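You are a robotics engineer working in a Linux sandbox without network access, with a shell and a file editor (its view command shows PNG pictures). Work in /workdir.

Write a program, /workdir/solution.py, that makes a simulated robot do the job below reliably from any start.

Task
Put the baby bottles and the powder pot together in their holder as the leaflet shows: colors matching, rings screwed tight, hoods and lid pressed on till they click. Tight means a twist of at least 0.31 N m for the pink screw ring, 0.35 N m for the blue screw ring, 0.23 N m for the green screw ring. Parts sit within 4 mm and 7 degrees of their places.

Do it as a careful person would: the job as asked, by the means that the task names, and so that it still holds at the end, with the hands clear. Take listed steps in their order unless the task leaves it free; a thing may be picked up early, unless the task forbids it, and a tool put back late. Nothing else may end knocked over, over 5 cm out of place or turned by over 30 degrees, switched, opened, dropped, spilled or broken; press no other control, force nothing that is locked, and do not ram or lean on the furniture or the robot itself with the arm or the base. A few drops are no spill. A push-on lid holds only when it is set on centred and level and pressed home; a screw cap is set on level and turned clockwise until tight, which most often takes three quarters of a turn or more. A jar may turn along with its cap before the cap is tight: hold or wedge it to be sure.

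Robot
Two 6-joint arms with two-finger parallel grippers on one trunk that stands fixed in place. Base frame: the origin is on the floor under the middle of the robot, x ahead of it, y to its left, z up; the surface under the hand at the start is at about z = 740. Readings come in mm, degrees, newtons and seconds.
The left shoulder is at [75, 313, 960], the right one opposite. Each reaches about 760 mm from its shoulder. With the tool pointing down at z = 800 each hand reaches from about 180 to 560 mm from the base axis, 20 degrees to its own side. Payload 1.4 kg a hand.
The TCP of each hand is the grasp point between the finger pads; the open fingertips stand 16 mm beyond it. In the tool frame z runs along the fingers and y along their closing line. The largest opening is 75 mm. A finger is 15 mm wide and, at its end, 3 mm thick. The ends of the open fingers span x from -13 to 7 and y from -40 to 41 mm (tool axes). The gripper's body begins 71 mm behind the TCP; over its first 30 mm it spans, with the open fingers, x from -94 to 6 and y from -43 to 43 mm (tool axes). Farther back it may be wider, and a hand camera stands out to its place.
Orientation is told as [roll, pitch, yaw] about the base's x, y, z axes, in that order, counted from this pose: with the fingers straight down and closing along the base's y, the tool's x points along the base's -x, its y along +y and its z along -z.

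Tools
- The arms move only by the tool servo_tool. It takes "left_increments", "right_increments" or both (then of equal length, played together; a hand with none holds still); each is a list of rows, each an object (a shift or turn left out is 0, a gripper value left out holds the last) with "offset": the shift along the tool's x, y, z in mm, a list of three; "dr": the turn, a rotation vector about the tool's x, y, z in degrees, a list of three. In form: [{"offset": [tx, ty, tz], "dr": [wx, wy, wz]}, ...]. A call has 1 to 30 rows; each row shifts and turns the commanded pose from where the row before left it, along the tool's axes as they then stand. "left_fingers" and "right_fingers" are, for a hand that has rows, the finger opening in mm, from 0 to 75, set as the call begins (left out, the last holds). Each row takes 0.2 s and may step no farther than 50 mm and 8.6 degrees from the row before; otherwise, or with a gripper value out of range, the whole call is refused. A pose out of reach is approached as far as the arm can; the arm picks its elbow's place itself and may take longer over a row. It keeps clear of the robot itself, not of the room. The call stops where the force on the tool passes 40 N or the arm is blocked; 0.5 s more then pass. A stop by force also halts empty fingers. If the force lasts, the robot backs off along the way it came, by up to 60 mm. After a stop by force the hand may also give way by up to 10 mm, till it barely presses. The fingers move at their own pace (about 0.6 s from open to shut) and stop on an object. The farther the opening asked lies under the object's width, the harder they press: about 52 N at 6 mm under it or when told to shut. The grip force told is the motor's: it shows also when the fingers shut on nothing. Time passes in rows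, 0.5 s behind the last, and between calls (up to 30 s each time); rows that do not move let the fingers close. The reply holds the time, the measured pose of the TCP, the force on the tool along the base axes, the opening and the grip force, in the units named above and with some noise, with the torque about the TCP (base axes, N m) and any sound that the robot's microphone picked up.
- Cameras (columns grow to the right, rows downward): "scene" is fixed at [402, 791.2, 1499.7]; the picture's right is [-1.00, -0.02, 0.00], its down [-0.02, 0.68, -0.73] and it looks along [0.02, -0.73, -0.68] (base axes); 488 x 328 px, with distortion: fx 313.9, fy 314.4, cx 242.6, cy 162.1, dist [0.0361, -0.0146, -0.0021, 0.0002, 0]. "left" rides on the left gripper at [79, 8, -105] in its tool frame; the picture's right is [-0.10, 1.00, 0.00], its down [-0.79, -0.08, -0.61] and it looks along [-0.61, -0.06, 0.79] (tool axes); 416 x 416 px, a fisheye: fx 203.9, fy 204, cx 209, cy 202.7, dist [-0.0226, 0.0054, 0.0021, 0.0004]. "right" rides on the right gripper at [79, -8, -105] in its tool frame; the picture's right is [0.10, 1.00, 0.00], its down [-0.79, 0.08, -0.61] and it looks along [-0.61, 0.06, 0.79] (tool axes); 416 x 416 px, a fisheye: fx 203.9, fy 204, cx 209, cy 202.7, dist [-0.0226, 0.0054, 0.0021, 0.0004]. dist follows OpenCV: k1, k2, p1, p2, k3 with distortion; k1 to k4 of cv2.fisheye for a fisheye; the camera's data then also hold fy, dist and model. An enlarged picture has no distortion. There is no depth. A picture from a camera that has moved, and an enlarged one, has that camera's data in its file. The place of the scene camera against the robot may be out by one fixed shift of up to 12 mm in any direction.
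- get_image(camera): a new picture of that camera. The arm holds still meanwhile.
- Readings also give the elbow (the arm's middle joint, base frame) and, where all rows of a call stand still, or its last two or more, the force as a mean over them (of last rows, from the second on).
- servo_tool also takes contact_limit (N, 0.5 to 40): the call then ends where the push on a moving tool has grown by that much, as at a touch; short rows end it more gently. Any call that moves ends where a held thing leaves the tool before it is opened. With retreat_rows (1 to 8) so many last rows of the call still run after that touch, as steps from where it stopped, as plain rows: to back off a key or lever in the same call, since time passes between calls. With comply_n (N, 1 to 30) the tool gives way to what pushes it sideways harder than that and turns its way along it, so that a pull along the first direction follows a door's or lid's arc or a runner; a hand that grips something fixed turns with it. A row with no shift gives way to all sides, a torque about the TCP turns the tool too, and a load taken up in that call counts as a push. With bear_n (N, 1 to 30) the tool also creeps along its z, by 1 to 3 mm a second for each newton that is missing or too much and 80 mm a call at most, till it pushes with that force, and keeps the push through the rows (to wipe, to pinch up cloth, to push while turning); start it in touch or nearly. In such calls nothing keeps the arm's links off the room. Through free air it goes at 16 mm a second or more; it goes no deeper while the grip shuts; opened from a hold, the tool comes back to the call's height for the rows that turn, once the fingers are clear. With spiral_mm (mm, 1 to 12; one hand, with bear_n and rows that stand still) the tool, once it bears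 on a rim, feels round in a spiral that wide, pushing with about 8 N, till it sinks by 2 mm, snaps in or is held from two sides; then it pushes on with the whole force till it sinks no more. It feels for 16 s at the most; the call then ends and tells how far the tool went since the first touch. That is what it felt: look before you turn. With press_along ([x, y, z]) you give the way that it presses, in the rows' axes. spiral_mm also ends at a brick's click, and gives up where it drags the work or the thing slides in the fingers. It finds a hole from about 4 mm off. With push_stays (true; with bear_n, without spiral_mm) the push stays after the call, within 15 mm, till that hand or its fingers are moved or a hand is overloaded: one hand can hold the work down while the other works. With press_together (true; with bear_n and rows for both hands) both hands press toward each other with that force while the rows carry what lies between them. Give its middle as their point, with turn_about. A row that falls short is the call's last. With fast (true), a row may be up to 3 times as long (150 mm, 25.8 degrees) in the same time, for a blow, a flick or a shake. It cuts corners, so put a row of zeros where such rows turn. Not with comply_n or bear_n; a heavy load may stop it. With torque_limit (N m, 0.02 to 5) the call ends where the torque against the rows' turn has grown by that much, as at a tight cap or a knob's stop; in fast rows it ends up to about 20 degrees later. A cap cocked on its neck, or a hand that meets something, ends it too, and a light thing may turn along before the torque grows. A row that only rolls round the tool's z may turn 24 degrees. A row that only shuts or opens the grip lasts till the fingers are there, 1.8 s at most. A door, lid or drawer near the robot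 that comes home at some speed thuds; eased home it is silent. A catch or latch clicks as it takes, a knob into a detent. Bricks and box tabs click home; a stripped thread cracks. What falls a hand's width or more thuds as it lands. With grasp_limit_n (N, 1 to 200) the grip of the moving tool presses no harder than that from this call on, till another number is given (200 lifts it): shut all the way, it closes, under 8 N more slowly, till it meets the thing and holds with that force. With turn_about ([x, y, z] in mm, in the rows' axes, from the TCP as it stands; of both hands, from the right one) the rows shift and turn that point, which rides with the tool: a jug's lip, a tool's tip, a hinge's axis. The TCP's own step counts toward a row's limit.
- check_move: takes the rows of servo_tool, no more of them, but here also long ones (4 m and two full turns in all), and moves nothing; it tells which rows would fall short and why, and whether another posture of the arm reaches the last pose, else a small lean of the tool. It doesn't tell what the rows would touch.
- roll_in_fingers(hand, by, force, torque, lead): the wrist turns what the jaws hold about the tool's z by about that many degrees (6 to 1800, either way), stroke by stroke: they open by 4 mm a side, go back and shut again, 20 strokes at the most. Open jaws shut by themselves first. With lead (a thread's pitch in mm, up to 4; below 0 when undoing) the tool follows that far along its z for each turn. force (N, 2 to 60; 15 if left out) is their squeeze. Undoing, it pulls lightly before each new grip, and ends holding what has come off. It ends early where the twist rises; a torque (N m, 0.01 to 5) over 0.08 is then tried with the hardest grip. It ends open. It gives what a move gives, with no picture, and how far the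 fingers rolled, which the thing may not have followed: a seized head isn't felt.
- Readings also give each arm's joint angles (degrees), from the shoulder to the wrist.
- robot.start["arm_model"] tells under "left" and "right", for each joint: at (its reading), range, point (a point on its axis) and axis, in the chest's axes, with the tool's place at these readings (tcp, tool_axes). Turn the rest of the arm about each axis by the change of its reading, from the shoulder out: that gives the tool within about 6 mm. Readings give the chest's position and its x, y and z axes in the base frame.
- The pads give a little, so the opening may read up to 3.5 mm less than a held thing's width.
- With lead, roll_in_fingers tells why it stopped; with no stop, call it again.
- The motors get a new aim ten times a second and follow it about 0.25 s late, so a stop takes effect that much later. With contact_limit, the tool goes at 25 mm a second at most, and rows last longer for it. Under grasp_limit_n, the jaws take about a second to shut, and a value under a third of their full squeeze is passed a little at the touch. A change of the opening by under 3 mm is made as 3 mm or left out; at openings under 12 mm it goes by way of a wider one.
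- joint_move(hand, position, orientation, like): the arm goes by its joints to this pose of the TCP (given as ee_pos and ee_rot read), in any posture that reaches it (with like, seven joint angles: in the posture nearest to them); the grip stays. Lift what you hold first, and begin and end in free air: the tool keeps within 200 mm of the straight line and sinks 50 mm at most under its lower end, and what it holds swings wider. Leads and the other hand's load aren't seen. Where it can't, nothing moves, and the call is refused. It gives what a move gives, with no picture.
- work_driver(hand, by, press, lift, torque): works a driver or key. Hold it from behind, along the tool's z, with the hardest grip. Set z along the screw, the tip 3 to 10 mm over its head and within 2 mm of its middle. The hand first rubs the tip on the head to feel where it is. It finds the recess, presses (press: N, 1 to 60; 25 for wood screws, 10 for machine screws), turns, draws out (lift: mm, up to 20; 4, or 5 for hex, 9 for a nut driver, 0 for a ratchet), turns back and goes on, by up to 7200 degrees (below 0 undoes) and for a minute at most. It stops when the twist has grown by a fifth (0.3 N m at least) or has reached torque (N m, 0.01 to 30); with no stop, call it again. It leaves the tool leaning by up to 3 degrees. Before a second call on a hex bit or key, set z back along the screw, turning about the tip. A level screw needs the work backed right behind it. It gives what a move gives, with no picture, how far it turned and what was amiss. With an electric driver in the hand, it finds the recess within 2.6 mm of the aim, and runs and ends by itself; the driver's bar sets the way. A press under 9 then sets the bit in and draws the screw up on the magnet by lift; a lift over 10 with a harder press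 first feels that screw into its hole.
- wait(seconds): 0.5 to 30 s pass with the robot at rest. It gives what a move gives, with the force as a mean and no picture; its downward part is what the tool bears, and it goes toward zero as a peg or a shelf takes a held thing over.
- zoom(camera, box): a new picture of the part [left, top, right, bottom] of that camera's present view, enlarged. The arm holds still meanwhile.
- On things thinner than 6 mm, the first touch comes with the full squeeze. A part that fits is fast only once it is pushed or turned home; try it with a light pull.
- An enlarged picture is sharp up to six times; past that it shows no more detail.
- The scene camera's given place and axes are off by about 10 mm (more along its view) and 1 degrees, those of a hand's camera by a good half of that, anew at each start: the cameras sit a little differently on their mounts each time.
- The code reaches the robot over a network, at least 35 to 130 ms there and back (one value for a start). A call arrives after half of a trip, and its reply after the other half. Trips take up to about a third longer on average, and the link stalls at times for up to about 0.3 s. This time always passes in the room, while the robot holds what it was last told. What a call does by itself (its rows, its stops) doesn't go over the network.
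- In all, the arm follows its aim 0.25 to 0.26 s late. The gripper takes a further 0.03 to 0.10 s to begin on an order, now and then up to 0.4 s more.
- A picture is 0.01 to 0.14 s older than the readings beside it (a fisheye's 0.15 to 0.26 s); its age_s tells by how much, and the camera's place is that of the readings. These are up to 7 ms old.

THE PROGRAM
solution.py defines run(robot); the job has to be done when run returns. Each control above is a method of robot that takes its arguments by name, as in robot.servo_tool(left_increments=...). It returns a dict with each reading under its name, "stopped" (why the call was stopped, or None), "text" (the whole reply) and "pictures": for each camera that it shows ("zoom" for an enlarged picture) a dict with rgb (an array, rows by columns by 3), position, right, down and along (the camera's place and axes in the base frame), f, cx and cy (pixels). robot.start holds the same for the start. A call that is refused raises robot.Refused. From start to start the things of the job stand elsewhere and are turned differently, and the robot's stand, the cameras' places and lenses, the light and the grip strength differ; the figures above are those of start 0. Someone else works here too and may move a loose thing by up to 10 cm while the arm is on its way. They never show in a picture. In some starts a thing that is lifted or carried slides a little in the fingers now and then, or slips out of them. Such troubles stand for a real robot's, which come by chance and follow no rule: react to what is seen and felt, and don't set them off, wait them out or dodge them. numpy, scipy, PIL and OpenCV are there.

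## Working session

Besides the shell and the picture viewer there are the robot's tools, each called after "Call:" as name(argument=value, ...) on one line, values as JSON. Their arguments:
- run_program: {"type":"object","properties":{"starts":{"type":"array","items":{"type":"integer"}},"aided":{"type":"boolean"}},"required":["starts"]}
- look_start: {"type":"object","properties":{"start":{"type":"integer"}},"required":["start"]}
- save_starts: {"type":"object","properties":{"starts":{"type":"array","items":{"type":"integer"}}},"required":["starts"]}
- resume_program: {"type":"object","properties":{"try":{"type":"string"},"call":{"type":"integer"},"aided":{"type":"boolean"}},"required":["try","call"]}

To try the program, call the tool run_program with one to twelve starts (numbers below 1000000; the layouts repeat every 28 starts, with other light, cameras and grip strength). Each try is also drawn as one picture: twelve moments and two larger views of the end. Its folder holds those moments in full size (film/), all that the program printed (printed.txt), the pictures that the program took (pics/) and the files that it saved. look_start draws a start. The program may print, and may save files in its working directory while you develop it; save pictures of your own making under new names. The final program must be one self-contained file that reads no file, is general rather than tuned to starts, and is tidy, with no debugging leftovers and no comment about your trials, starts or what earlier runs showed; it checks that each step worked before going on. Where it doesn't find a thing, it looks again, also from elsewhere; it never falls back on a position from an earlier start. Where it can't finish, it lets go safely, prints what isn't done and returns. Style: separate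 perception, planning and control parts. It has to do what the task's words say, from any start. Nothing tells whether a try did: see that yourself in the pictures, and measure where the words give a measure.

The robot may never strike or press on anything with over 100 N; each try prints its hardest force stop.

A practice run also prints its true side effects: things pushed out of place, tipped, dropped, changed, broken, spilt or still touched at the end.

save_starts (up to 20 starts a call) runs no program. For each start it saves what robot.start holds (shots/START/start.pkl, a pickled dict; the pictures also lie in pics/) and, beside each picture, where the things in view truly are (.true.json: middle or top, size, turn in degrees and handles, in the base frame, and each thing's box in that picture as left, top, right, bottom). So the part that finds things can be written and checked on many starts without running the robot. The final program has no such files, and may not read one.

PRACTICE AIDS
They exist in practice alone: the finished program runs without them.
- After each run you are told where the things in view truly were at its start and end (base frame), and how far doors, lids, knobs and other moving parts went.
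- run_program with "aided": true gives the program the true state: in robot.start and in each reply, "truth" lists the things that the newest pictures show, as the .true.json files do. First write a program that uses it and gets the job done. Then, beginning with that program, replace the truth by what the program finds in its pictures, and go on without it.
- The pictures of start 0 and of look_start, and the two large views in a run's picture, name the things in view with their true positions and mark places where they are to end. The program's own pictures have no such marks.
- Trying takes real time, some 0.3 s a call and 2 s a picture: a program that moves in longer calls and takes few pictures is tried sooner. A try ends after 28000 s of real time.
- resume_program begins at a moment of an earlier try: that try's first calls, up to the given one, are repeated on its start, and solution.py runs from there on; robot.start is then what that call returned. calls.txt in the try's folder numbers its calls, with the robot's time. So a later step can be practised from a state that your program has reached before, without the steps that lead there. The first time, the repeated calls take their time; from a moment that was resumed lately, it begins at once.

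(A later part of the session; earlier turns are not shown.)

```bash
cd /workdir && sed -n 300,560p src/h_plan.py
```

```text
    def touch(self, part):
        """The hand and the tool pose with which shut fingertips best rest on a part's top."""
        top = part.foot + part.shape.height * Z
        tools = pose(top, tool_rotation(SPINS, np.arange(0.0, 41.0, 5.0)[:, None])) @ pose(-FINGERTIP * Z)
        obstacles = [other for other in self.others(part) if other.well is not part.well]
        costs = {hand: self.rate(hand, tools, 30.0, 0.0, obstacles, 15, HANDLING[part.kind].push) for hand in SIDE}
        hand = min(costs, key=lambda own: costs[own].min())
        if np.isinf(costs[hand].min()):
            raise Mishap("there is no room to press it")
        return hand, tools.reshape(-1, 4, 4)[costs[hand].argmin()]

    def viewpoint(self, hold, hover, top, tried):
        """A new tool pose near hover from which the camera looks down on a stack's top, past what the hand holds."""
        model, gripper = self.models[hold.hand], gripper_blocks(hold.handling.width)
        offsets = [radius * direction(SPINS[::3]) + height * Z for radius, height in ((52, 5), (52, 40), (30, 40))]
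        tools = shifted(hover, np.vstack(offsets + [5 * Z]))
        q, rim = model.joints(tools), top.centre + (top.shape.radius + 4) * direction(SPINS[::2])
        gaps = self.gaps(hold.hand, np.nan_to_num(q), hold.handling.width, self.others(hold.part), hold.skin).min(0)
        costs = 3 * ramp(joint_room(q), 8, 0) + 99 * (joint_room(q) < 0) + 20 * ramp(gaps, 16, 0) ** 2
        costs += sum(2.0 * (length((tools - tool)[:, :3, 3]) < 40) for tool in tried)
        for index, tool in enumerate(tools):
            camera = tool @ model.mount
            sight = top.centre - camera[:3, 3]
            bodies = [(block, tool) for block in gripper] + [(hold.part.shape, tool @ hold.inside)]
            askew = ((angle_between(sight, -Z) - 14) / 22) ** 2 + (angle_between(sight, camera[:3, 2]) / 45) ** 4
            costs[index] += askew + 6 * occluded(camera[:3, 3], rim, bodies).mean() + (tool - hover)[2, 3] / 60
        return tools[costs.argmin()]

    def join(self, part, picks, goal, places, handling=None):
        """The best carry. Both ends share the lean; only for the holder they share the spin, too."""
        handling, options = handling or HANDLING[part.kind], []
        for hand in SIDE:
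            rest = places[hand] if part.kind == "well" else places[hand].min(1, keepdims=True)
            total = picks[hand] + rest
            for failed in (carry for carry in self.failed if carry.part is part and carry.hand == hand):
                total = total + 1.5 * ramp(np.abs(handling.lean - failed.lean), 12, 0)[:, None]
            row, spin = np.unravel_index(total.argmin(), total.shape)
            last = spin if part.kind == "well" else places[hand][row].argmin()
            end = shifted(goal.frame @ handling.grasps[row, last], handling.early * Z * bool(goal.well))
            options.append(Carry(hand, part, handling, handling.lean[row], handling.grasps[row, spin], goal, end,
                                 total[row, spin]))
        return min(options, key=lambda carry: carry.cost)

    def resting_places(self, part, well=None, reserved=np.zeros((0, 3))):
        """Free places on the table for a part on its way to a well, the most promising first."""
        spots = np.array(box(np.arange(self.front, 620, 22.0), np.arange(-500, 501, 22.0), [TABLE]))
        taken = np.vstack([other.skin for other in self.others(part) + self.site] + [reserved])
        margin = np.minimum(length(flat(spots[:, None] - taken)).min(1), self.room.space(spots) + 6) - part.shape.reach
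        promise = ((strain(part.centre)[:, None] + 0.4 * strain(spots)).min(0) + length(spots - part.centre) / 600
                   + (strain((well or part).foot)[:, None] + strain(spots)).min(0) + 2 * ramp(margin, 70, 15) ** 2)
        lying = part.kind == "vent" or part.kind in ROLLING and abs(part.axis[2]) < 0.9
        promise[(margin < 18) | (length(flat(spots - part.centre)) < 45) & (not lying)] = np.inf
        while np.isfinite(promise.min()):
            spot = spots[promise.argmin()]
            promise[length(spots - spot) < 40] = np.inf
            ways = [part.at(resting_pose(spot - part.shape.centre[2] * direction(azimuth), azimuth,
                                         *(FALLEN_RESTS | USUAL_RESTS)[part.kind][0]))
                    for azimuth in SPINS[::2] if lying]
            yield [part.at(pose(spot))][:part.kind != "vent"] + [
                way for way in ways
                if self.room.space(way.skin).min() > 10 and length(flat(way.skin[:, None] - taken)).min() > 14]

    def hop(self, part, reserved=np.zeros((0, 3))):
        """The carry to a resting place from which the part gets to its well best, at the cost of both."""
        well, others = self.well_for(part), self.others(part)
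        grips = [(handling, self.picks(part, others, handling))
                 for handling in [HANDLING[part.kind]] + SPARE_GRIPS.get(part.kind, [])]
        handling, picks = min(grips, key=lambda grip: cheapest(grip[1]) + 3 * (grip is not grips[0])
                              + 2 * sum(carry.part is part and carry.handling is grip[0] for carry in self.failed))
        later, goal = self.later(part, well), part.seated(well)
        seats, options = self.seats(goal, later), []
        for ways in itertools.islice(self.resting_places(part, well, reserved), 50 * np.isfinite(cheapest(picks))):
            for rest in ways:
                carry = self.join(part, picks, rest, self.picks(rest, others, handling), handling)
                if np.isfinite(carry.cost):
                    carry.cost += min(self.join(rest, self.picks(rest, later), goal, seats).cost, 15.0)
                    options.append(carry)
            if len(options) >= (10 if part.axis[2] > 0.9 and part.kind != "vent" else 40):
                break
        return min(options, key=lambda carry: carry.cost, default=None)

    def well_for(self, part):
        """The well that a loose part is meant for: the one it is over, or else by its rank from right to left."""
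        alike = sorted((p for p in self.parts if p.loose and p.name == part.name), key=lambda p: p.centre[1])
        filled = [p.well.colour for p in self.parts if p.kind == part.kind and p.well]
        colours = [c for c in WELL_ORDER if (part.kind, part.colour) in kit({c: self.stacks[c]}) and c not in filled]
        wells = sorted((well for well in self.site if well.colour in colours), key=lambda well: well.foot[1])
        under = [w for w in wells if length(flat(w.foot - part.centre)) < 22 and part.centre[2] > TABLE + 70]
        return (under + [wells[alike.index(part)]])[0]

    def unblocked(self, carry, depth=0):
        """The carry itself or, where a loose part is in its way, the carry that takes that one aside."""
        if carry is None or not np.isfinite(carry.cost) or depth > 3:
            raise Mishap("there is no way to take it")
        obstacles = [part for part in self.others(carry.part) if part.loose]
        tools = self.drawn_in(carry.hand, np.array([carry.part.frame @ carry.grasp, carry.end]))
        opening = carry.handling.opening
        gaps = self.gaps(carry.hand, self.models[carry.hand].nearest(tools), opening, obstacles)[3:].min(1)
        if gaps.min(initial=99) >= 2:
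            return carry
        blocker = obstacles[gaps.argmin()]
        reserved = apply(tools, gripper_balls(carry.hand, opening)[0]).reshape(-1, 3)
        return self.unblocked(self.hop(blocker, reserved), depth + 1)

    def somehow(self, plan, *arguments):
        """What a way of planning yields, with narrower margins if nothing else helps."""
        for grace in (0.0, 2.5, 5.0, 6.5, MOST_GRACE + 3, MOST_GRACE + 7):
            self.grace = grace
            with suppress(Mishap):
                return plan(*arguments)
        raise Mishap("there is no way to take it")

    def next_carry(self, part, hops):
        """The next carry on a loose part's way into the holder; hops tells how many it has had."""
        well, others = self.well_for(part), self.others(part)
        picks, goal = self.picks(part, others), part.seated(well)
        carry = self.join(part, picks, goal, self.seats(goal, others))
        if carry.cost > HOP_COST * (1 + hops) + cheapest(picks) or np.isinf(carry.cost):
            hop = self.hop(part)
            if hop and hop.cost + HOP_COST * (1 + hops) < carry.cost:
                carry = hop
        return self.unblocked(carry)

    def rescue(self):
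        """A carry that brings out a part which could not be taken once the holder is filled, if there is one."""
        for part in (p for p in self.parts if p.loose):
            well = self.well_for(part)
            later = cheapest(self.picks(part, self.later(part, well)))
            if later > 5 and later > 2 + cheapest(self.picks(part, self.others(part))):
                return self.unblocked(self.hop(part))
        return None

    def site_costs(self, feet):
        """For holders whose wells stand at the given feet, a guess of what the job would cost."""
        radius = np.array([length(flat(feet - arm_base(hand))) for hand in SIDE])
        screwing = ((np.maximum(radius - 440, 0) / 45) ** 2 + (np.maximum(290 - radius, 0) / 30) ** 2).min(0)
        costs = screwing[:, :3].sum(1) + 3 * (ramp(self.room.distance(feet + 60 * Z), 130, 50) ** 2).sum(1)
        for part in (p for p in self.parts if p.loose):
            there = strain(feet[:, WELL_ORDER.index(self.well_for(part).colour)])
            direct = (np.maximum(strain(part.centre)[:, None], there) + 2 * there).min(0)
            costs += np.minimum(direct, HOP_COST + strain(part.centre).min() + 2 * there.min(0))
            gap = length(flat(feet[:, :, None] - part.skin[::3])).min((1, 2)) - 50
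            costs += HOP_COST * np.where(gap < 6, 1.0, 0.2 * ramp(gap, 50, 6))
        return costs

    def holder_carry(self):
        """Chooses where the holder is to stand and tells the next carry toward that; none if it stands well."""
        wells = self.site = self.wells
        poses = np.array(box(np.arange(self.front, 540, 15.0), np.arange(-300, 301, 20.0), np.arange(-180, 180, 10.0)))
        feet = flat(poses)[:, None] + WELL_OFFSETS[:, None] * direction(poses[:, 2:]) + wells[0].foot[2] * Z
        swing = np.abs(wrap(poses[:, 2] - heading(wells[0].pose[:3, 0])))
        keep = (self.room.space(feet).min(1) > 48) & (swing < 115) & (feet[..., 0].min(1) >= self.front)
        costs = self.site_costs(feet[keep]) + 2 * HOP_COST + swing[keep] / 60
        staying = self.site_costs(np.array([[well.foot for well in wells]]))[0]
        picks = {index: self.picks(wells[index], self.others(*wells)) for index in (1, 2)}
        for place in poses[keep][np.argsort(costs)[:min(200, np.sum(costs < staying))]]:
            site = holder_wells(flat(place), place[2])
            in_way = [part for part in self.others(*wells)
                      if min(length(flat(part.skin - well.foot)).min() for well in site) < 56]
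            rest = [part for part in self.others(*wells, *in_way)]
            carry = min((self.join(wells[i], picks[i], site[i], self.picks(site[i], rest)) for i in picks),
                        key=lambda option: option.cost)
            if np.isfinite(carry.cost):
                self.site = site
                if not in_way:
                    return self.unblocked(carry)
                return self.unblocked(self.hop(in_way[0]))
        if staying > costs.min(initial=np.inf) + 25:
            raise Mishap("the holder is out of reach")
        return None

    @staticmethod
    def detours(start, goal):
        """Ways between two sets of joint angles, from the straight one to those that rise or draw the arm in."""
        up = np.array([0, -1, 0, 1, 0, 0])
        rises = sorted(itertools.product((0, 6, 13, 22), repeat=2), key=sum)
        for first, second in rises:
            yield [start + first * up, goal + second * up]
        for drawn_in in ([10, 90, 70], [-8, 85, 80]):
            for first, second in rises:
                middle = [np.r_[q[0], drawn_in, 90, q[5]] for q in (start, goal)]
                yield [start + first * up, *middle, goal + second * up]

    def route(self, hand, start, goal, opening, obstacles, load, upright=None):
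        """Joint angles on the clearest way through the air. upright is an axis of the tool that has to stay so."""
        model, best = self.models[hand], (-np.inf, None)
        for knots in self.detours(start, goal):
            knots = np.clip(knots, JOINT_MIN + 1, JOINT_MAX - 1)
            path = np.vstack([start, paced(hand, np.vstack([start, knots, goal]), 20.0)])
            tools = model.tool(path)
            if upright is not None:
                level = model.joints(turned(tools, align(tools[:, :3, :3] @ upright, Z), tools[:, :3, 3]))[1:-1]
                path[1:-1] = np.where(joint_room(level)[:, None] > 0, level, path[1:-1])
            gaps = self.gaps(hand, path, opening, obstacles, load)
            gone = np.r_[0, np.cumsum(length(np.diff(tools[:, :3, 3], axis=0)))]
            wanted = np.minimum(gaps[:, :1] + 0.1 * gone, gaps[:, -1:] + 0.1 * (gone[-1] - gone)).clip(max=25)
            score = (gaps - wanted).min() + 3
            if score > best[0] + 1:
                best = (score, path[1:])
            if score >= 0:
                break
        return best[1]

    def stroke(self, ring, hands=SIDE):
        """The hand and the tool poses of the best clockwise stroke round a ring."""
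        handling, options = HANDLING["ring"], []
        tools = ring.frame @ handling.grasps[np.isin(handling.lean, np.arange(0, 46, 5))]
        obstacles = [part for part in self.others(ring) if part.well is not ring.well]
        for hand in hands:
            for row, costs in zip(tools, self.rate(hand, tools, 50.0, handling.opening, obstacles, 20, RING_PUSH)):
                first, count = longest_run(costs < min(costs.min() + 3, BLOCKER_COST))
                run = (first + np.arange(count))[::-1][:19] % len(SPINS)
                if count > 4:
                    options.append((600 / (10 * len(run) - 10) + costs[run].mean(), hand, row[run]))
        if not options:
            raise Mishap("there is no room to turn it")
        return min(options, key=lambda option: option[0])[1:]

    def lifting(self, feeder):
        """The carry that takes a feeder out of its well and back into it."""
        others = self.others(feeder)
        return self.unblocked(self.join(feeder, self.picks(feeder, others), feeder, self.seats(feeder, others)))

    def margins(self, hand, tools, obstacles, load=np.zeros((0, 3))):
        """For each pose of the open hand, the lesser of the degrees left to its joints and of the mm left round it."""
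        q = self.models[hand].joints(tools)
        room = np.minimum(joint_room(q), np.nan_to_num(q[:, 2]) - 21)
        fit = room > 0
        if fit.any():
            room[fit] = np.minimum(room[fit], self.gaps(hand, q[fit], WIDEST, obstacles, load).min(0) - 15)
        return room

    def meeting(self, hold):
        """Where in the air a held feeder is best twisted: the pose of the tool that holds it and that of the other.

        The feeder leans toward the side of the hand on its ring, so that both hands come from above.
        """
        helper, obstacles, count = OTHER[hold.hand], self.others(hold.part), len(SPINS)
        grips, holds = pose(rotation=about(2, SPINS)) @ inverse(hold.inside), STEADYING.grasps[0]
        swept = (np.arange(count)[:, None] - np.arange(int(TWIST / 10) + 1)) % count
        apart = hands_apart(hold.hand, grips, holds[0])[swept].min(-1)
        apart = apart[(np.arange(count) - np.arange(count)[:, None]) % count]
        options = []
        for x, y, z, azimuth in itertools.product((340, 390), (-40, 40), (930, 985, 1040), (105, 125)):
            frame = pose([x, y, z], about(2, SIDE[hold.hand] * azimuth) @ about(1, 45)) @ pose(-hold.part.shape.centre)
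            twisting = self.margins(hold.hand, frame @ grips, obstacles, hold.skin)[swept].min(-1)
            steadying = np.min([self.margins(helper, frame @ holds @ pose(-back * Z), obstacles) + back / 20
                                for back in (0, STAND_OFF / 2, STAND_OFF)], 0)
            scores = np.minimum(np.minimum(steadying[:, None], twisting), apart - 12)
            spin, own = np.unravel_index(scores.argmax(), scores.shape)
            if scores.max() > 2:
                options.append((min(scores.max(), 14) - z / 40, frame @ grips[own], frame @ holds[spin]))
        if not options:
            raise Mishap("there is no room for both hands")
        return max(options, key=lambda option: option[0])[1:]
```

```bash
cd /workdir && cat src/b_models.py
```

```text
# =============================================================================
# Models of the parts and of the gripper
# =============================================================================

def box(xs, ys, zs):
    return list(itertools.product(xs, ys, zs))


def along(corners, spacing):
    """Points about evenly spread along a polyline, with its direction at each."""
    corners = np.asarray(corners, float)
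    points, tangents = [], []
    for a, b in zip(corners, corners[1:]):
        count = max(1, int(round(length(b - a) / spacing)))
        points.append(a + np.outer((np.arange(count) + 0.5) / count, b - a))
        tangents.append(np.tile(unit(b - a), (count, 1)))
    return np.vstack(points), np.vstack(tangents)


class Shape:
    """A body of revolution. Its profile runs (radius, height) from the bottom, round the outside.

    painted lists the profile's segments that bear the part's colour (all, if left out), faint those on which it
    only shows from close by. The largest patch of that colour has its middle at the height mark and shows an area
    of about patch mm2; vivid tells how saturated it looks. bulk is the profile of what else must not be touched.
    soft is the width at which a part is gripped that gives in the fingers.
    """
    HALO = 50
    SWELL = 1.012   # colours bleed, so that a part looks a little wider than it is

    def __init__(self, profile, patch, mark, painted=None, faint=(), centre=None, bulk=(), vivid=1.0, soft=0.0):
        self.profile = np.array(profile, float) * [self.SWELL, 1.0]
        self.start, self.end = self.profile[:-1], self.profile[1:]
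        step = unit(self.end - self.start)
        self.normal = np.c_[step[:, 1], -step[:, 0]]
        count = len(self.start)
        self.painted = np.isin(np.arange(count), range(count) if painted is None else painted)
        self.faint = np.isin(np.arange(count), faint)
        self.radius, self.height = self.profile.max(0)
        self.middle, self.span = self.height / 2 * Z, np.hypot(self.radius, self.height / 2)
        self.patch, self.mark, self.vivid, self.soft = patch, mark * Z, vivid, soft
        self.centre = (self.height / 2 if centre is None else centre) * Z
        rim = np.vstack([along(line, 0.5)[0] for line in (profile, bulk) if len(line)])
        widths = np.full(int(self.height) + 2 * self.HALO, -1.0)
        np.maximum.at(widths, np.round(rim[:, 1]).astype(int) + self.HALO, rim[:, 0])
        self.reach = widths.max()
        self.distances = ndimage.distance_transform_edt(np.arange(self.reach + self.HALO) > widths[:, None] + 0.5)
        levels = np.flatnonzero(widths >= 0)
        levels = np.unique(np.r_[levels[::15], levels[-1], np.flatnonzero(widths == self.reach)[[0, -1]]])
        self.skin = np.vstack([widths[z] * direction(np.arange(0, 360, 30)) + (z - self.HALO) * Z for z in levels])

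    def distance(self, points):
        """About how far points in the shape's own frame lie from it."""
        z, r = points[..., 2] + self.HALO + 0.5, np.hypot(points[..., 0], points[..., 1]) + 0.5
        near_z, near_r = np.clip(z, 0, len(self.distances) - 1), np.minimum(r, self.distances.shape[1] - 1)
        return self.distances[near_z.astype(int), near_r.astype(int)] + np.maximum(np.abs(z - near_z), r - near_r)

    def hit(self, eye, rays):
        """For each ray from the eye: its multiple at the first hit (inf if none) and the segment."""
        (r0, z0), (r1, z1) = self.start.T, self.end.T
        level = z0 == z1
        slope = (r1 - r0) / np.where(level, 1.0, z1 - z0)
        rise = np.where(np.abs(rays[:, 2:]) < 1e-9, 1e-9, rays[:, 2:])
        at_eye = r0 + slope * (eye[2] - z0)
        a = np.sum(rays[:, :2] ** 2, 1)[:, None] - (slope * rise) ** 2
        b = (rays[:, :2] @ eye[:2])[:, None] - slope * rise * at_eye
        c = eye[:2] @ eye[:2] - at_eye ** 2
        root = np.sqrt(np.where(b * b - a * c >= 0, b * b - a * c, np.nan))
        a = np.where(np.abs(a) < 1e-12, 1e-12, a)
        t = np.stack([(-b - root) / a, (-b + root) / a])
        z = eye[2] + t * rise
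        t = np.where((t > 0) & ((z - z0) * (z - z1) <= 0), t, np.inf).min(0)
        plane = (z0 - eye[2]) / rise
        r = np.hypot(eye[0] + plane * rays[:, :1], eye[1] + plane * rays[:, 1:2])
        t = np.where(level, np.where((plane > 0) & ((r - r0) * (r - r1) <= 0), plane, np.inf), t)
        return t.min(1), t.argmin(1)

    def edges(self, eye, spacing):
        """Points and tangents of the rims and outlines that may show from the eye."""
        points, tangents = [], []
        for i in range(1, len(self.start)):
            r, z = self.profile[i]
            before, after = self.normal[i - 1], self.normal[i]
            ring = direction(np.linspace(0, 360, int(np.clip(6.3 * r / spacing, 8, 90)), endpoint=False))
            rim = r * ring + z * Z
            sight = eye - rim
            faces = [n[0] * np.sum(ring * sight, 1) + n[1] * sight[:, 2] > 0 for n in (before, after)]
            marked = before @ after < 0.75 or self.painted[i - 1] != self.painted[i]
            shows = (faces[0] != faces[1]) | (faces[0] & marked)
            points.append(rim[shows])
            tangents.append(np.cross(Z, ring[shows]))
        for a, b, n in zip(self.start, self.end, self.normal):
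            if n[0] < 0.05:
                continue
            cosine = (n[0] * a[0] + n[1] * (a[1] - eye[2])) / (n[0] * max(length(eye[:2]), 1e-6))
            count = int(min(length(b - a) / spacing, 30))
            if abs(cosine) < 1 and count:
                r, z = (a + np.outer((np.arange(count) + 0.5) / count, b - a)).T
                for sign in (-1, 1):
                    out = direction(heading(eye) + sign * np.degrees(np.arccos(cosine)))
                    points.append(np.outer(r, out) + np.outer(z, Z))
                    tangents.append(np.tile(unit((b - a)[0] * out + (b - a)[1] * Z), (count, 1)))
        return np.vstack(points), np.vstack(tangents)


# A feeder is a bottle with its vent, teat and ring on, once the ring is screwed down.
SHAPES = {
    "bottle": Shape([(0, 0), (24.4, 0), (25.9, 1.5), (25.9, 11.5), (26.1, 18.5), (26, 70.2), (26.1, 81.7),
                     (26, 85.5), (17.9, 98), (17.9, 112), (15.9, 112), (15.9, 98), (0, 98)],
                    560, 76, painted=[3, 5], centre=80, bulk=[(26, 0), (26, 92)], vivid=0.6),
    "pot": Shape([(0, 0), (24.5, 0), (26, 1.5), (26, 52), (21.8, 52), (21.8, 61), (18.6, 61), (18.6, 52),
                  (0, 52)], 3200, 32, centre=50),
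    "vent": Shape([(0, 0), (2.5, 0.6), (3.9, 3.3), (3.9, 79.3), (11.1, 79.3), (14.1, 85), (17, 85), (17, 90),
                   (8.55, 90), (8.55, 98.2), (7.2, 100.2), (0, 100.2)], 1050, 72, centre=87.5),
    "teat": Shape([(0, 0), (17.5, 0), (17.5, 2.5), (13.4, 2.5), (13.4, 12), (12.4, 15.7), (10, 19.5), (7, 23),
                   (5.5, 27), (5.1, 28.5), (5.6, 31.5), (3.5, 36), (0, 36)],
                  700, 11, painted=range(3, 12), faint=range(3), centre=8, soft=27.1),
    "ring": Shape([(19, 0), (26, 0), (26, 13.3), (21.9, 13.3), (21.9, 21.5), (14.3, 21.5), (14.3, 13.3),
                   (19, 13.3), (19, 0)], 1900, 11, centre=15),
    "feeder": Shape([(0, 0), (24.4, 0), (25.9, 1.5), (25.9, 11.5), (26.1, 18.5), (26, 70.2), (26.1, 81.7), (26, 85.5),
                     (17.9, 98), (17.9, 101.3), (26, 101.3), (26, 114.6), (21.9, 114.6), (21.9, 122.8), (13.4, 122.8),
                     (13.4, 129), (10, 136.5), (5.5, 144), (5.6, 148.5), (3.5, 153), (0, 153)],
                    1500, 112, painted=[3, 5, 9, 10, 11, 12, 13], centre=108, bulk=[(26, 0), (26, 110)], vivid=0.7),
    "hood": Shape([(0, 0), (26, 0), (25.4, 41), (23, 43), (12, 44.5), (0, 45)], 3000, 23, centre=30, soft=51.4),
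    "lid": Shape([(0, 0), (26, 0), (26, 11), (25, 12), (0, 12)], 2200, 6),
    "well": Shape([(27.2, 0), (32, 0), (32, 26), (30, 26), (27.2, 23.5), (27.2, 0)], 2200, 13, centre=20,
                  bulk=[(50, -8), (50, 0)]),
}
PLATE = 8.0
TEAT_RIM = 4.2   # how far over a teat's foot the fingertips come to rest on its rim
WELL_PITCH = 80.0
WELL_ORDER = ("pink", "blue", "green", "yellow")
WELL_OFFSETS = WELL_PITCH * (np.arange(4) - 1.5)
BOTTLE_COLOURS = WELL_ORDER[:3]
# The leaflet's order, and how high over its well's floor each part ends.
SEATS = {"pot": 0.0, "bottle": 0.0, "vent": 27.0, "teat": 117.0, "feeder": 0.0, "ring": 101.3, "lid": 52.0,
         "hood": 114.6}
STEPS = list(SEATS)
STACKS = {**dict.fromkeys(BOTTLE_COLOURS, ("bottle", "vent", "teat", "ring", "hood")), "yellow": ("pot", "lid")}
OWN_COLOURS = {"pot": "cream", "vent": "teal", "teat": "amber"}


def kit(stacks):
    """The kind and colour of each part that the stacks are made of."""
    return [(kind, OWN_COLOURS.get(kind, colour)) for colour, kinds in stacks.items() for kind in ("well", *kinds)]


KIT = kit(STACKS)


@dataclass(eq=False)
class Part:
    """A thing of the set. Its pose's z runs along its axis; well is the one that it sits in, once it does."""
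    kind: str
    colour: str
    pose: np.ndarray
    well: "Part" = None

    @property
    def shape(self):
        return SHAPES[self.kind]

    @property
    def foot(self):
        return self.pose[:3, 3]

    @property
    def centre(self):
        return apply(self.pose, self.shape.centre)

    @property
    def axis(self):
        return self.pose[:3, 2]

    @property
    def skin(self):
        return apply(self.pose, self.shape.skin)

    @property
    def name(self):
        return f"{self.colour} {self.kind}"

    @property
    def loose(self):
        return self.kind != "well" and self.well is None

    @property
    def frame(self):
        """The pose with its y level, and upright if it nearly is. A well keeps its x along the holder."""
        if self.axis[2] > 0.97:
            return pose(self.centre - self.shape.centre, about(2, heading(self.pose[:3, 0]) * (self.kind == "well")))
        return pose(self.foot, about(2, heading(self.axis)) @ about(1, angle_between(self.axis, Z)))

    def at(self, place, fixed=False):
        """A copy at another pose; a fixed one doesn't count as loose."""
        return Part(self.kind, self.colour, place, self.well or (self if fixed else None))

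    def seated(self, well):
        return Part(self.kind, self.colour, pose(well.foot + SEATS[self.kind] * Z), well)


class Block:
    """A convex body, given by its corners."""

    def __init__(self, corners):
        self.middle = np.mean(corners, 0)
        self.span = length(corners - self.middle).max()
        self.planes = np.unique(ConvexHull(corners).equations.round(6), axis=0)

    def hit(self, eye, rays):
        toward = rays @ self.planes[:, :3].T
        t = -(self.planes[:, :3] @ eye + self.planes[:, 3]) / np.where(np.abs(toward) < 1e-9, 1e-9, toward)
        enter, leave = np.where(toward < 0, t, -np.inf).max(1), np.where(toward >= 0, t, np.inf).min(1)
        return np.where((enter < leave) & (enter > 0), enter, np.inf), np.zeros(len(rays), int)


# One finger in tool axes, with y counted outward from its pad. The edges are those that its camera sees.
FINGER_EDGES = ([(-45.3, 1.9, -30), (-35.1, 1.2, -19), (-25, 0.5, -8), (-17.8, 0, 0), (-13.4, 0, 5), (-7.9, 0, 12)],
                [(7.5, 0.5, 13), (7.5, 2, 13)],
                [(7.5, 2.5, 11), (7.7, 3.5, 4), (7.4, 5, -3), (7.4, 6.7, -13), (8.3, 12, -28), (8.2, 18.3, -43)])
FINGER_PIECES = (box([-8, 8], [-0.3, 3], [14]) + box([-30, 8], [-0.3, 7.2], [-13]),
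                 box([-30, 8], [0, 7.2], [-13]) + box([-96, 9], [1, 28], [-58, -72]) + box([-96], [1, 12], [-46]))
PALM = (Block(box([-96, 10], [-48, 48], [-103, -62])), Block(box([-75, -12], [-32, 32], [-230, -100])))
FINGERTIP = 15.0
WIDEST = 75.0


def finger_points(points, opening):
    """Points of one finger as they lie on both fingers at an opening."""
    shifted_out = np.asarray(points, float) + opening / 2 * Y
    return np.vstack([shifted_out, shifted_out * [1, -1, 1]])


def gripper_blocks(opening):
    pieces = [half for piece in FINGER_PIECES for half in np.split(finger_points(piece, opening), 2)]
    return [Block(piece) for piece in pieces] + list(PALM)


# Sections of a finger as (z, lowest x, thickness).
FINGER_SECTIONS = ((FINGERTIP, -7, 2.5), (7, -12, 3), (-2, -19, 5), (-11, -28, 6.5), (-20, -36, 9), (-30, -45, 12),
                   (-35, -62, 14), (-40, -79, 17), (-46, -96, 20), (-58, -96, 28))


def body_distance(points):
    """About how far points lie from the robot's mast, from its deck and from the bases of its arms."""
    x, y, z = np.moveaxis(points, -1, 0)
    deck, base = np.stack([x - 176, z - 854]), np.stack([np.hypot(x - 60, np.abs(y) - 300) - 72, z - 1000])
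    return np.min([x - 110] + [np.hypot(*np.maximum(d, 0)) + np.minimum(d.max(0), 0) for d in (deck, base)], 0)


def gripper_balls(hand, opening):
    """Middles (tool axes) and radii of balls that together stand for the fingers, palm, wrist and camera."""
    finger = [(x, y, z) for z, low, thickness in FINGER_SECTIONS
              for x in np.linspace(low, 8, int((8 - low) / 13) + 2) for y in (0, thickness)]
    palm = box(np.linspace(-86, 0, 6), np.linspace(-38, 38, 5), [-72, -93])
    wrist = box([-44], [0], [-125, -166, -200])
    camera = [(x, 8 * SIDE[hand], -126) for x in (15, 35, 55)] + [(82, 8 * SIDE[hand], -122)]
    radii = 2 * len(finger) * [0] + len(palm) * [11] + len(wrist) * [38] + [14, 14, 14, 18]
    return np.vstack([finger_points(finger, opening), palm, wrist, camera]), np.array(radii, float)
```

```bash
cd /workdir && cat src/e_search.py | sed -n 1,110p; cat src/g_closeup.py
```

```text
# =============================================================================
# Perception: finding the parts
# =============================================================================

# The ways in which a part rests: the tilt of its axis and the height of its origin over the table.
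USUAL_RESTS = {"well": [(0, PLATE)], "vent": [(81, 3.3), (0, 10)]}
FALLEN_RESTS = {"bottle": [(90, 25.8)], "pot": [(90, 26)], "hood": [(90, 26), (180, 45)], "teat": [(110, 16.4)],
                "ring": [(90, 26), (180, 21.5)], "lid": [(180, 12)], "feeder": [(90, 26)]}


@dataclass
class Sighting:
    """A part as one picture shows it, in the camera's frame."""
    picture: Picture
    kind: str
    colour: str
    seen: np.ndarray
    score: float

    @property
    def part(self):
        return Part(self.kind, self.colour, self.picture.camera @ self.seen)


def resting_pose(spot, azimuth, tilt, height):
    return pose(flat(spot) + (TABLE + height) * Z, about(2, azimuth) @ about(1, tilt))


def patches(picture, part, view, thorough):
    """For each patch of the part's colour: its middle, or pixels all over it where it is larger than the part."""
    mask = ((picture.paint(part) > 0.5) & view).astype(np.uint8)
    _, labels, stats, middles = cv2.connectedComponentsWithStats(mask)
    for label in np.flatnonzero(stats[1:, cv2.CC_STAT_AREA] >= 12) + 1:
        pixel = picture.pixel_size(picture.on_level(middles[label], TABLE + 30))
        size = stats[label, cv2.CC_STAT_AREA] * pixel ** 2 / part.shape.patch
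        seeds = middles[label][None][:int(0.2 < size < 2.6)]
        if size > 1.5 and thorough:
            step = int(12 / pixel) + 1
            seeds = np.vstack([seeds, step * np.argwhere(labels[::step, ::step] == label)[:, ::-1]])
        spots = picture.on_level(seeds, TABLE + 30)
        yield seeds[(spots[:, 0] > 100) & (spots[:, 0] < 900) & (np.abs(spots[:, 1]) < 950)]


def guesses(picture, part, pixel, tilt, height):
    """The ways in which the part may rest at a tilt so that its colour shows at the pixel."""
    lying = 0 < tilt < 180
    for azimuth in range(0, 360, 15) if lying else [0]:
        rest = resting_pose(np.zeros(3), azimuth, tilt, height)
        mark = apply(rest, part.shape.mark)
        spot = picture.on_level(pixel, mark[2])
        bulge = 0.75 * part.shape.radius * (part.kind == "bottle" and not lying)
        yield part.at(shifted(rest, spot - mark + bulge * unit(flat(spot - picture.eye))))


def judge(picture, part, search, others=(), loose=6.0):
    """Fits a part near a guess and scores the fit from 0 to 1; loose tells how far its height may be off."""
    tilt = (3, 3, 10) if abs(part.axis[2]) < 0.9 else 0
    fit = fit_parts(picture, [part], search, (30, 30, loose), tilt, others)
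    found = part.at(fit.motion @ part.pose)
    score = np.sqrt(fit.quality * overlap(picture, found, others)) * ramp(fit.share, 0.3, 0.7)
    return Sighting(picture, part.kind, part.colour, inverse(picture.camera) @ found.pose, float(score))


def detect(picture, wanted, known=(), thorough=False, fallen=False):
    """All that looks like one of the wanted (kind, colour) pairs and is none of the known parts."""
    found, view = [], picture.open_view(known)
    for kind, colour in sorted(set(wanted)):
        part = Part(kind, colour, pose())
        rests = USUAL_RESTS.get(kind, [(0, 0)]) + fallen * FALLEN_RESTS.get(kind, [])
        for seeds, rest in itertools.product(patches(picture, part, view, thorough), rests):
            if 0 < rest[0] < 180 and len(seeds) > 8:
                seeds = seeds[::len(seeds) // 8]
            rough = [(overlap(picture, guess), guess)
                     for seed in seeds for guess in guesses(picture, part, seed, *rest)]
            rough.sort(key=lambda item: -item[0])
            found += [judge(picture, guess, 14.0, known) for score, guess in rough[:1 + 3 * thorough] if score > 0.12]
    return [sighting for sighting in found if sighting.score > 0.3]


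def calibrate(pictures, tracks):
    """Adjusts the arm models so that all sightings of each part agree, and tells where the parts' centres lie."""
    models = list(dict.fromkeys(picture.model for picture in pictures))
    sightings = [sighting for track in tracks for sighting in track]
    owner = np.repeat(np.arange(len(tracks)), [len(track) for track in tracks])
    hands = np.array([s.picture.model.hand for s in sightings])
    q, slack = (np.array([getattr(s.picture, key) for s in sightings]) for key in ("q", "slack"))
    seen = np.array([apply(s.seen, SHAPES[s.kind].centre) for s in sightings])
    distance = length(seen)[:, None]
    doubt = np.array([[2.0 if s.kind in ("teat", "vent", "well") else 1.0] for s in sightings])
    spots = np.array([np.median([s.part.centre for s in track], 0) for track in tracks])
    kinds = [track[0].kind for track in tracks]
    levels = np.array([TABLE + SHAPES[kind].centre[2] + PLATE * (kind == "well") for kind in kinds])
    loose = np.array([100.0 if kind == "vent" else 0.5 for kind in kinds])
    size = len(ArmModel.USUAL)
    known = {}

    def cameras(model, terms):
        key = model.hand, terms.tobytes()
        if key not in known:
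            model.adjust(terms)
            known[key] = model.tool(q, slack) @ model.mount * (hands == model.hand)[:, None, None]
        return known[key]

    def misfit(x, scale):
        terms, centres = x[:len(models) * size], spots + x[len(models) * size:].reshape(-1, 3)
        camera = sum(cameras(model, own) for model, own in zip(models, terms.reshape(-1, size)))
        expected = apply(inverse(camera), centres[owner][:, None])[:, 0]
        across = (unit(expected) - unit(seen)) * distance / (0.5 + 0.0015 * distance) / np.sqrt(doubt)


# =============================================================================
# Perception: close looks and things that have moved
# =============================================================================

# The radius and the height of a ring on each kind of part that shows its colour from above.
RIMS = {"well": (30, 26), "bottle": (26, 80), "pot": (22, 55), "vent": (13, 90), "teat": (9, 16), "ring": (21, 19),
        "feeder": (21, 120), "hood": (22, 40), "lid": (22, 12)}


def framing(lens, camera, parts, margin, floor):
    """The square of a camera's view that holds what of the parts lies over a height, with a margin in mm."""
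    points = np.vstack([part.skin for part in parts])
    points = apply(inverse(camera), points[points[:, 2] > floor])
    pixels = lens.project(points)
    low, high = pixels.min(0), pixels.max(0)
    half = np.clip(max(high - low) / 2 + margin * lens.focal[0] / length(points.mean(0)), 35, 130)
    middle = np.clip((low + high) / 2, half, lens.size - half)
    return np.round(np.r_[middle - half, middle + half]).astype(int).tolist()


def grounded(part):
    """The part's pose, put on the table unless it is seen well over it; a stretched arm sags and sees all too high."""
    gap = part.skin[:, 2].min() - TABLE
    return shifted(part.pose, -gap * Z) if gap < (16 if part.loose else 4) else part.pose


def at_rest(part):
    """The pose in which a part that is let go comes to rest on the table; one that leans a little rights itself."""
    if part.kind != "vent" and part.axis[2] > 0.87:
        part = part.at(turned(part.pose, align(part.axis, Z), part.centre))
    return shifted(part.frame, (TABLE - part.at(part.frame).skin[:, 2].min()) * Z)


def misread(q, seen, part):
    """Whether a part only seems to lie elsewhere, as the readings of a stretched arm are least true."""
    return q[2] < 42 and length(flat(seen.centre - part.centre)) < 22


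def shift_all(parts, motion):
    for part in parts:
        part.pose = pose(apply(motion, part.foot), turn(turn_vector(motion[:3, :3] @ part.pose[:3, :3])))


def level_part(motion, point):
    """What a motion does within the table's plane, at a point."""
    return shifted(turned(pose(), about(2, heading(motion[:3, 0])), point), flat(apply(motion, point) - point))


def fit_tilted(picture, part, others, search, spread, tilt, axes=np.eye(3), pivot=None):
    """The part as it is fitted with the given freedom, and the score of that."""
    for _ in range(3 if part.kind == "vent" else 1):   # seen end on, a vent shows its tilt only faintly
        fit = fit_parts(picture, [part], search, spread, tilt, others, axes, pivot)
        part = part.at(fit.motion @ part.pose)
    return part, float(np.sqrt(fit.quality * overlap(picture, part, others)))


def fit_loose(picture, part, others):
    """The sighting of a part on the table, which may be nearer or farther than was thought."""
    best = first = judge(picture, part, 12.0, others, 2.0)
    for share in (0.0, -0.06, -0.12, 0.06):
        if best.score < 0.8:
            guess = first.part.at(shifted(first.part.pose, share * (part.centre - picture.eye)))
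            sighting = judge(picture, guess, 12.0, others, 8.0)
            best = sighting if sighting.score > max(best.score, first.score + 0.08) else best
    return best


def fit_held(picture, part, others):
    """The part as it truly sits between the fingers, where it may have slid, swung and been squashed."""
    axes, pivot = picture.tool[:3, :3], apply(picture.tool, 8.0 * Z)
    across = axes[:, 1] @ part.pose[:3, :3]
    soft = 0.6 * part.shape.soft < picture.opening < part.shape.soft - 0.8
    give = 1 - (picture.opening + 0.8) / part.shape.soft if soft else 0.0
    squash = pose(rotation=np.eye(3) - give * np.outer(across, across))

    def fitted(angle, search, spread, swing):
        guess = part.at(turned(part.pose, turn(angle * axes[:, 1]), pivot) @ squash)
        found, score = fit_tilted(picture, guess, others, search, spread, swing, axes, pivot)
        return part.at(found.pose @ np.linalg.inv(squash)), score

    vent, teat = part.kind == "vent", part.kind == "teat"
    best = fitted(0, 6.0, (3, 1, 2), 12.0 if vent else (0.7, 0.7 if teat else 3, 0.7))
    for angle in (0, -12, 12, -26, 26):
        if best[1] < 0.6:
            found, score = fitted(angle, 16.0, (10, 1, 10), 12.0 if vent else (2, 6, 2))
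            best = max(best, (found, score - 0.2), key=lambda option: option[1])
    return best


def fit_seated(picture, part, others, enough):
    """The part as it sits on its stack, and the score of that. Askew poses are tried till the score is enough."""
    best = fit_tilted(picture, part, others, 9.0, (6, 6, 4), (3, 3, 0))
    for angle in range(0, 360, 60):
        if best[1] < enough:
            guess = part.at(shifted(turned(part.pose, turn(22 * direction(angle)), part.foot), 6 * Z))
            found, score = fit_tilted(picture, guess, others, 14.0, (10, 10, 5), (9, 9, 0))
            best = max(best, (found, score - 0.08), key=lambda option: option[1])
    return best


def rim_search(picture, parts, middle):
    """The motion that best lays the parts' rims on their colours, within a hand's width of where they were."""
    cell = 4.0
    line, radii = cell * np.arange(-70, 71), cell * np.hypot(*np.indices((21, 21)) - 10)
    moves = np.array(box(line[42:-42], line[42:-42], np.arange(-60.0, 61.0, 3.0)))
    scores = 0.0
    for part in parts:
        (radius, height), offset = RIMS[part.kind], part.foot - middle
        pixels = picture.pixels(middle + np.reshape(box(line, line, [offset[2] + height]), (len(line), -1, 3)))
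        rim = (np.abs(radii - radius) < 2.6).astype(np.float32)
        match = cv2.filter2D(sample(picture.paint(part), pixels) * picture.lens.covers(pixels), -1, rim / rim.sum())
        places = moves + length(flat(offset)) * direction(heading(offset) + moves[:, 2])
        cells = np.round(places[:, :2] / cell).astype(int) + 70
        scores = scores + match[cells[:, 0], cells[:, 1]]
    move = moves[scores.argmax()]
    return shifted(turned(pose(), about(2, move[2]), middle), flat(move))


def follow_holder(picture, fixed, others):
    """Moves the wells and what is in them to where the picture shows them."""
    middle = np.mean([part.foot for part in fixed if part.kind == "well"], 0)

    def fitted(motion):
        fit = fit_parts(picture, [part.at(motion @ part.pose) for part in fixed], 9.0, (15, 15, 2), (0, 0, 4), others)
        return fit.quality, level_part(fit.motion @ motion, middle)

    shown = sum(outline(picture, part, others + [p for p in fixed if p is not part]).share
                for part in fixed if length(part.foot - picture.eye) < 430 and picture.sees(part.centre, -20))
    if shown > 1.5:
        best = fitted(pose())
        if best[0] < 0.45:
            quality, motion = fitted(rim_search(picture, fixed, middle))
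            best = (quality, motion) if quality > best[0] + 0.08 else best
        if best[0] > 0.3:
            shift_all(fixed, best[1])


def follow_part(picture, part, others):
    """Moves a loose part to where the picture shows it."""
    if (length(part.centre - picture.eye) > 430 or not picture.sees(part.centre, 15)
            or outline(picture, part, others).share < 0.7):
        return
    best = judge(picture, part, 8.0, others, 2.0)
    if best.score < 0.45:
        near = [s for s in detect(picture, [(part.kind, part.colour)], others, True)
                if length(s.part.centre - part.centre) < 150 and s.score > max(0.55, best.score + 0.2)]
        best = max([best] + near, key=lambda sighting: sighting.score)
    found = best.part
    gap, sight = found.skin[:, 2].min() - TABLE, found.centre - picture.eye
    vague = length(sight) > 230 and part.kind != "vent"   # its size in the picture hardly tells its distance
    place = shifted(found.pose, -gap / sight[2] * sight) if vague and 4 < gap < 25 else grounded(found)
    seen = part.at(place)
    if best.score > 0.55 and length(seen.centre - part.centre) > 5 and not misread(picture.q, seen, part):
        part.pose = place


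def review(picture, parts, carried):
    """Brings the places of the parts that are not carried up to date with a wide picture."""
    fixed = [part for part in parts if not part.loose and part not in carried]
    if fixed:
        follow_holder(picture, fixed, [p for p in parts if p not in fixed])
    for part in parts:
        if part.loose and part not in carried:
            follow_part(picture, part, [p for p in parts if p is not part])
```

```bash
cd /workdir && cat src/i_control.py; ls exp; ls runs/082_start330/film
```

```text
# =============================================================================
# Control
# =============================================================================

FELL_SHORT = "it fell short"
IDLE = np.zeros((3, 3))


def read_pose(reply, hand):
    rotation = Rotation.from_euler("xyz", reply[hand + "_ee_rot"], degrees=True).as_matrix()
    return pose(reply[hand + "_ee_pos"], rotation @ DOWN)


def read_joints(reply, hand):
    """The joint angles, sharpened by the finer reading of the TCP."""
    q = np.delete(np.array(reply[hand + "_joint angles"], float), 2)
    told, reckoned = read_pose(reply, hand), forward(hand, q)
    miss = np.r_[told[:3, 3] - reckoned[:3, 3], turn_vector(told[:3, :3] @ reckoned[:3, :3].T)]
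    weight = 1 / np.array([0.1, 0.1, 0.1, 0.07, 0.07, 0.07])
    slope = weight[:, None] * jacobian(hand, q)
    return q + np.linalg.solve(slope.T @ slope + np.eye(6) / 0.06 ** 2, slope.T @ (weight * miss))


def steps_between(poses):
    """The steps from pose to pose, cut up where they are too long for a row."""
    steps = []
    for step in inverse(poses[:-1]) @ poses[1:]:
        count = int(max(length(step[:3, 3]) / 49.0, length(turn_vector(step[:3, :3])) / 8.5)) + 1
        marks = blend(pose(), step, np.linspace(0, 1, count + 1))
        steps += list(inverse(marks[:-1]) @ marks[1:])
    return steps


class Arm:
    """One arm with its readings. Its joints trail their aims by friction, droop, and give under the tool's effort.

    All three are made up for here. An effort is a point in tool axes, a force exerted there, and a torque.
    """

    def __init__(self, body, hand):
        self.body, self.hand = body, hand
        picture = body.reply["pictures"][hand]
        self.lens = Lens(picture)
        self.model = ArmModel(hand, inverse(read_pose(body.reply, hand)) @ camera_pose(picture))
        self.q, self.command = read_joints(body.reply, hand), None
        self.slack, self.way, self.droop = np.zeros((3, 6))
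        self.effort, self.curbed = IDLE, False
        self.trail = np.array([0.25, 0.7, 0.4, 0.55, 0.45, 0.5])

    @property
    def tool(self):
        return self.model.tool(self.q, self.slack)

    @property
    def opening(self):
        return self.reading("gripper_width")

    @property
    def aim(self):
        """The joint angles that the motors are now told to hold."""
        q = inverse_kinematics(self.hand, self.command)
        return np.where(np.isnan(q), self.q, q)

    def reading(self, name):
        return self.body.reply[f"{self.hand}_{name}"]

    def torques(self, q):
        return joint_torques(self.hand, q, *self.effort)

    def note(self, way):
        q = read_joints(self.body.reply, self.hand) - FLEX * self.torques(self.q)
        self.slack = np.where(way != 0, way, np.clip(self.slack + (q - self.q) / 0.3, -1, 1))
        self.q = q

    def lag(self, most):
        """How much more than expected the joints that have last moved lag behind their aims.

        That tells nothing under an effort, or with the elbow nearly straight.
        """
        surprise = np.clip(self.aim - self.q - self.droop - self.trail * self.way, -most, most)
        return surprise * (self.way != 0) * (self.effort is IDLE and self.aim[2] > 22)

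    def learn(self):
        surprise = self.lag(0.8)
        self.droop = self.droop + 0.15 * surprise
        self.trail = np.clip(self.trail + 0.15 * surprise * self.way, 0.1, 1.3)

    def adapt(self, most=1.2):
        """Fits the droop to the present posture and load; for an arm that has come to rest in free air."""
        if self.command is not None:
            self.droop = np.clip(self.droop + self.lag(most), -2.2, 2.2)

    def relax(self):
        """Ends the tool's effort.

        After a stop, or a command that the robot has curbed, the commanded pose is set anew to the measured one.
        """
        if self.command is not None and self.effort is not IDLE and not self.curbed:
            self.body.exert({self.hand: IDLE})
        if self.command is None or self.curbed:
            self.command, self.way = read_pose(self.body.reply, self.hand), np.zeros(6)
            self.effort, self.curbed = IDLE, False
            with suppress(Mishap):   # it is refused close to the other hand
                self.body.call("joint_move", hand=self.hand, position=self.reading("ee_pos"),
                               orientation=self.reading("ee_rot"), like=self.reading("joint angles"))

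    def exerting(self, effort):
        """The steps of the commanded pose that change the tool's effort where it stands."""
        if self.command is None:
            self.relax()
        before, self.effort = self.torques(self.q), effort
        aims = self.aim + np.linspace(0, 1, 5)[:, None] * GIVE * (self.torques(self.q) - before)
        aims = np.clip(aims[1:], JOINT_MIN, JOINT_MAX)
        return steps_between(np.concatenate([self.command[None], forward(self.hand, aims)]))

    def steps(self, route, speed, pushing):
        """The steps of the commanded pose that lead the joints along a route; notes the way that each last moves."""
        if self.command is None or not pushing:
            self.relax()
        path = paced(self.hand, np.vstack([self.q, route]), speed)
        ways, way, turning = [], np.zeros(6), self.q.copy()
        for q in path:
            moved = (np.abs(q - turning) > 0.12) | ((q - turning) * way > 0)
            way = np.where(moved, np.sign(q - turning), way)
            turning = np.where(moved, q, turning)
            ways.append(way)
        aims = path + self.droop + self.trail * np.array(ways) + GIVE * self.torques(path)
        aims, self.way = np.clip(aims, JOINT_MIN, JOINT_MAX), way
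        return steps_between(np.concatenate([self.command[None], forward(self.hand, aims)]))

    def move(self, route, speed=40.0, **options):
        """Follows a route; a soft part that gives way in the grip stops the arm as if lost, so it goes on then."""
        for _ in range(3):
            stopped = self.body.move({self.hand: route}, speed, **options)
            if "left the tool" not in (stopped or ""):
                break
            route = route[min(length(np.array(route) - self.q).argmin() + 1, len(route) - 1):]
        return stopped

    def line(self, *tools, speed=22.0, **options):
        """Moves the tool straight from pose to pose; tells why it stopped, if it did."""
        ends = [self.tool, *tools]
        path = self.model.nearest(np.concatenate([blend(a, b, np.linspace(0.2, 1, 5)) for a, b in zip(ends, tools)]))
        reached = joint_room(path) > -2
        if not reached[-1]:
            raise Mishap("it is out of reach")
        return self.move(path[reached], speed, **options)

    def centre(self, point, target, within):
        """Brings a point in tool axes right over a target by the wrist's joints, which have the least friction."""
        before = np.inf
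        for _ in range(4):
            miss = (target - apply(self.tool, point))[:2]
            if not within < length(miss) < before + 0.7:
                break
            before = length(miss)
            self.relax()
            slope = jacobian(self.hand, self.q, apply(forward(self.hand, self.q), point))[:2, 3:5]
            change = np.clip(np.linalg.solve(slope.T @ slope + 0.2 * np.eye(2), slope.T @ miss), -1.5, 1.5)
            resting, change = self.aim - self.trail * self.way, np.r_[0, 0, 0, change, 0]
            self.way = way = np.sign(change) * (np.abs(change) > 0.1)
            goal = resting + np.abs(way) * change + self.trail * way
            run_up = goal - way * (2 * self.trail + 0.9)
            commands = forward(self.hand, np.array([self.aim, run_up, run_up, (run_up + goal) / 2, goal, goal]))
            self.body.play({self.hand: steps_between(commands)}, {self.hand: way})

    def hold(self, rows, **options):
        return self.body.play({self.hand: rows * [pose()]}, **options)

    def open(self, width):
        self.relax()
        self.hold(2, **{self.hand + "_fingers": float(width)})

    def shut(self, handling):
        for _ in range(2):
            if not self.hold(6, grasp_limit_n=handling.force, **{self.hand + "_fingers": handling.least}):
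                break

    def holds(self, handling):
        """Whether there is something between the shut fingers; a light grip that does not show is read again."""
        if self.reading("grasp_force") < 1:
            self.body.call("wait", seconds=0.5)
        return self.reading("grasp_force") > 0.5 and self.opening > 0.5 * handling.width

    def grip(self, handling):
        """Shuts the fingers; tells if they have what they are meant to. Anything else is let go again."""
        self.shut(handling)
        if self.holds(handling) and abs(self.opening - handling.width) < handling.give:
            return True
        if self.opening > 2:   # empty fingers stay shut, as their tips may be in a hole
            self.open(handling.opening)
        return False

    def push(self, point, force):
        """Pushes straight down at a point in tool axes, which has to be in touch; tells why it stopped, if it did."""
        return self.body.exert({self.hand: (point, -force * Z, 0.0)})

    def bear_down(self, depth):
        """Lowers the tool that far or till something holds it up, and leaves it resting there."""
        self.line(shifted(self.tool, -depth * Z), speed=5.0, rest=2)
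        self.command = None
        self.relax()

    def feel_round(self):
        """Lets the tool, which bears on a rim, seek the opening in a spiral."""
        self.hold(4, bear_n=8, press_along=(-self.tool[2, :3]).tolist(), spiral_mm=4)
        self.command = None

    def picture(self):
        return Picture(self.body.call("get_image", camera=self.hand)["pictures"][self.hand], self)

    def enlarged(self, region):
        return self.body.call("zoom", camera=self.hand, box=region)["pictures"]["zoom"]

    def close_up(self, parts, margin, floor=0.0):
        return Picture(self.enlarged(framing(self.lens, self.tool @ self.model.mount, parts, margin, floor)), self)


class Body:
    """The robot's controls, with the state of both arms kept up to date. sounds is all that it has heard."""

    def __init__(self, robot):
        self.robot, self.reply, self.sounds = robot, robot.start, []
        self.arms = {hand: Arm(self, hand) for hand in SIDE}

    def call(self, control, ways=None, **arguments):
        try:
            reply = getattr(self.robot, control)(**arguments)
        except self.robot.Refused as refusal:
            raise Mishap(f"a call was refused ({refusal})") from refusal
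        if reply.get("heard"):
            self.sounds.append(str(reply["heard"]))
        if "left_ee_pos" in reply:
            self.reply = reply
            for hand, arm in self.arms.items():
                arm.note((ways or {}).get(hand, np.zeros(6)))
        return reply

    def play(self, steps, ways=None, **options):
        """Plays a list of steps for each moving hand; tells why it stopped, if it did."""
        count = max(len(own) for own in steps.values())
        for first in range(0, count, 30):
            chunks = {hand: [*own, *count * [pose()]][first:min(first + 30, count)] for hand, own in steps.items()}
            rows = {hand + "_increments": [{"offset": step[:3, 3].tolist(), "dr": turn_vector(step[:3, :3]).tolist()}
                                           for step in chunk] for hand, chunk in chunks.items()}
            reply = self.call("servo_tool", ways, **rows, **options)
            stopped = reply["stopped"]
            for hand, chunk in chunks.items():
                arm = self.arms[hand]
                known = arm.command is not None and not stopped
                arm.command = np.linalg.multi_dot([arm.command, *chunk]) if known else None
                arm.curbed |= f"{hand} hand out of reach" in reply["text"]
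            if stopped:
                return stopped
        return None

    def exert(self, efforts):
        """Changes the effort of each given hand; tells why it stopped, if it did."""
        return self.play({hand: self.arms[hand].exerting(effort) + 2 * [pose()] for hand, effort in efforts.items()})

    def move(self, routes, speed=40.0, rest=0, pushing=False, **options):
        """Moves each hand through its list of joint angles and rests some rows; tells why it stopped, if it did."""
        steps = {hand: self.arms[hand].steps(route, speed, pushing) + rest * [pose()] for hand, route in routes.items()}
        stopped = self.play(steps, {hand: self.arms[hand].way for hand in routes}, **options)
        for hand in () if stopped else routes:
            arm = self.arms[hand]
            wanted, there = forward(hand, routes[hand][-1]), forward(hand, arm.q)
            if np.abs(arm.q - routes[hand][-1]).max() > 3.5 and not pushing:
                arm.command, arm.droop = None, arm.droop / 2
            else:
                arm.learn()
            miss = (there - wanted)[:3, 3] * [1.0, 1.0, 0.4]   # a load makes the arm sag
            if length(miss) > 26 or length(turn_vector(wanted[:3, :3].T @ there[:3, :3])) > 7 + 5 * pushing:
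                arm.command, stopped = None, FELL_SHORT
        return stopped
common.py
e1.py
e2.py
e3.py
e4.py
e5.py
e6.py
fr.py
p1.py
p2.py
p3.py
p4.py
z_drop.py
z_far.py
z_far2.py
z_lim.py
z_log.py
z_reach.py
z_teat.py
z_teat2.py
zcheck.py
zk.py
zq.py
zring.py
zstrip.py
zt.py
zz.py
00_0s.png
01_74s.png
02_108s.png
03_176s.png
04_273s.png
05_388s.png
06_593s.png
07_796s.png
08_1045s.png
09_1332s.png
10_1557s.png
11_1820s.png
```

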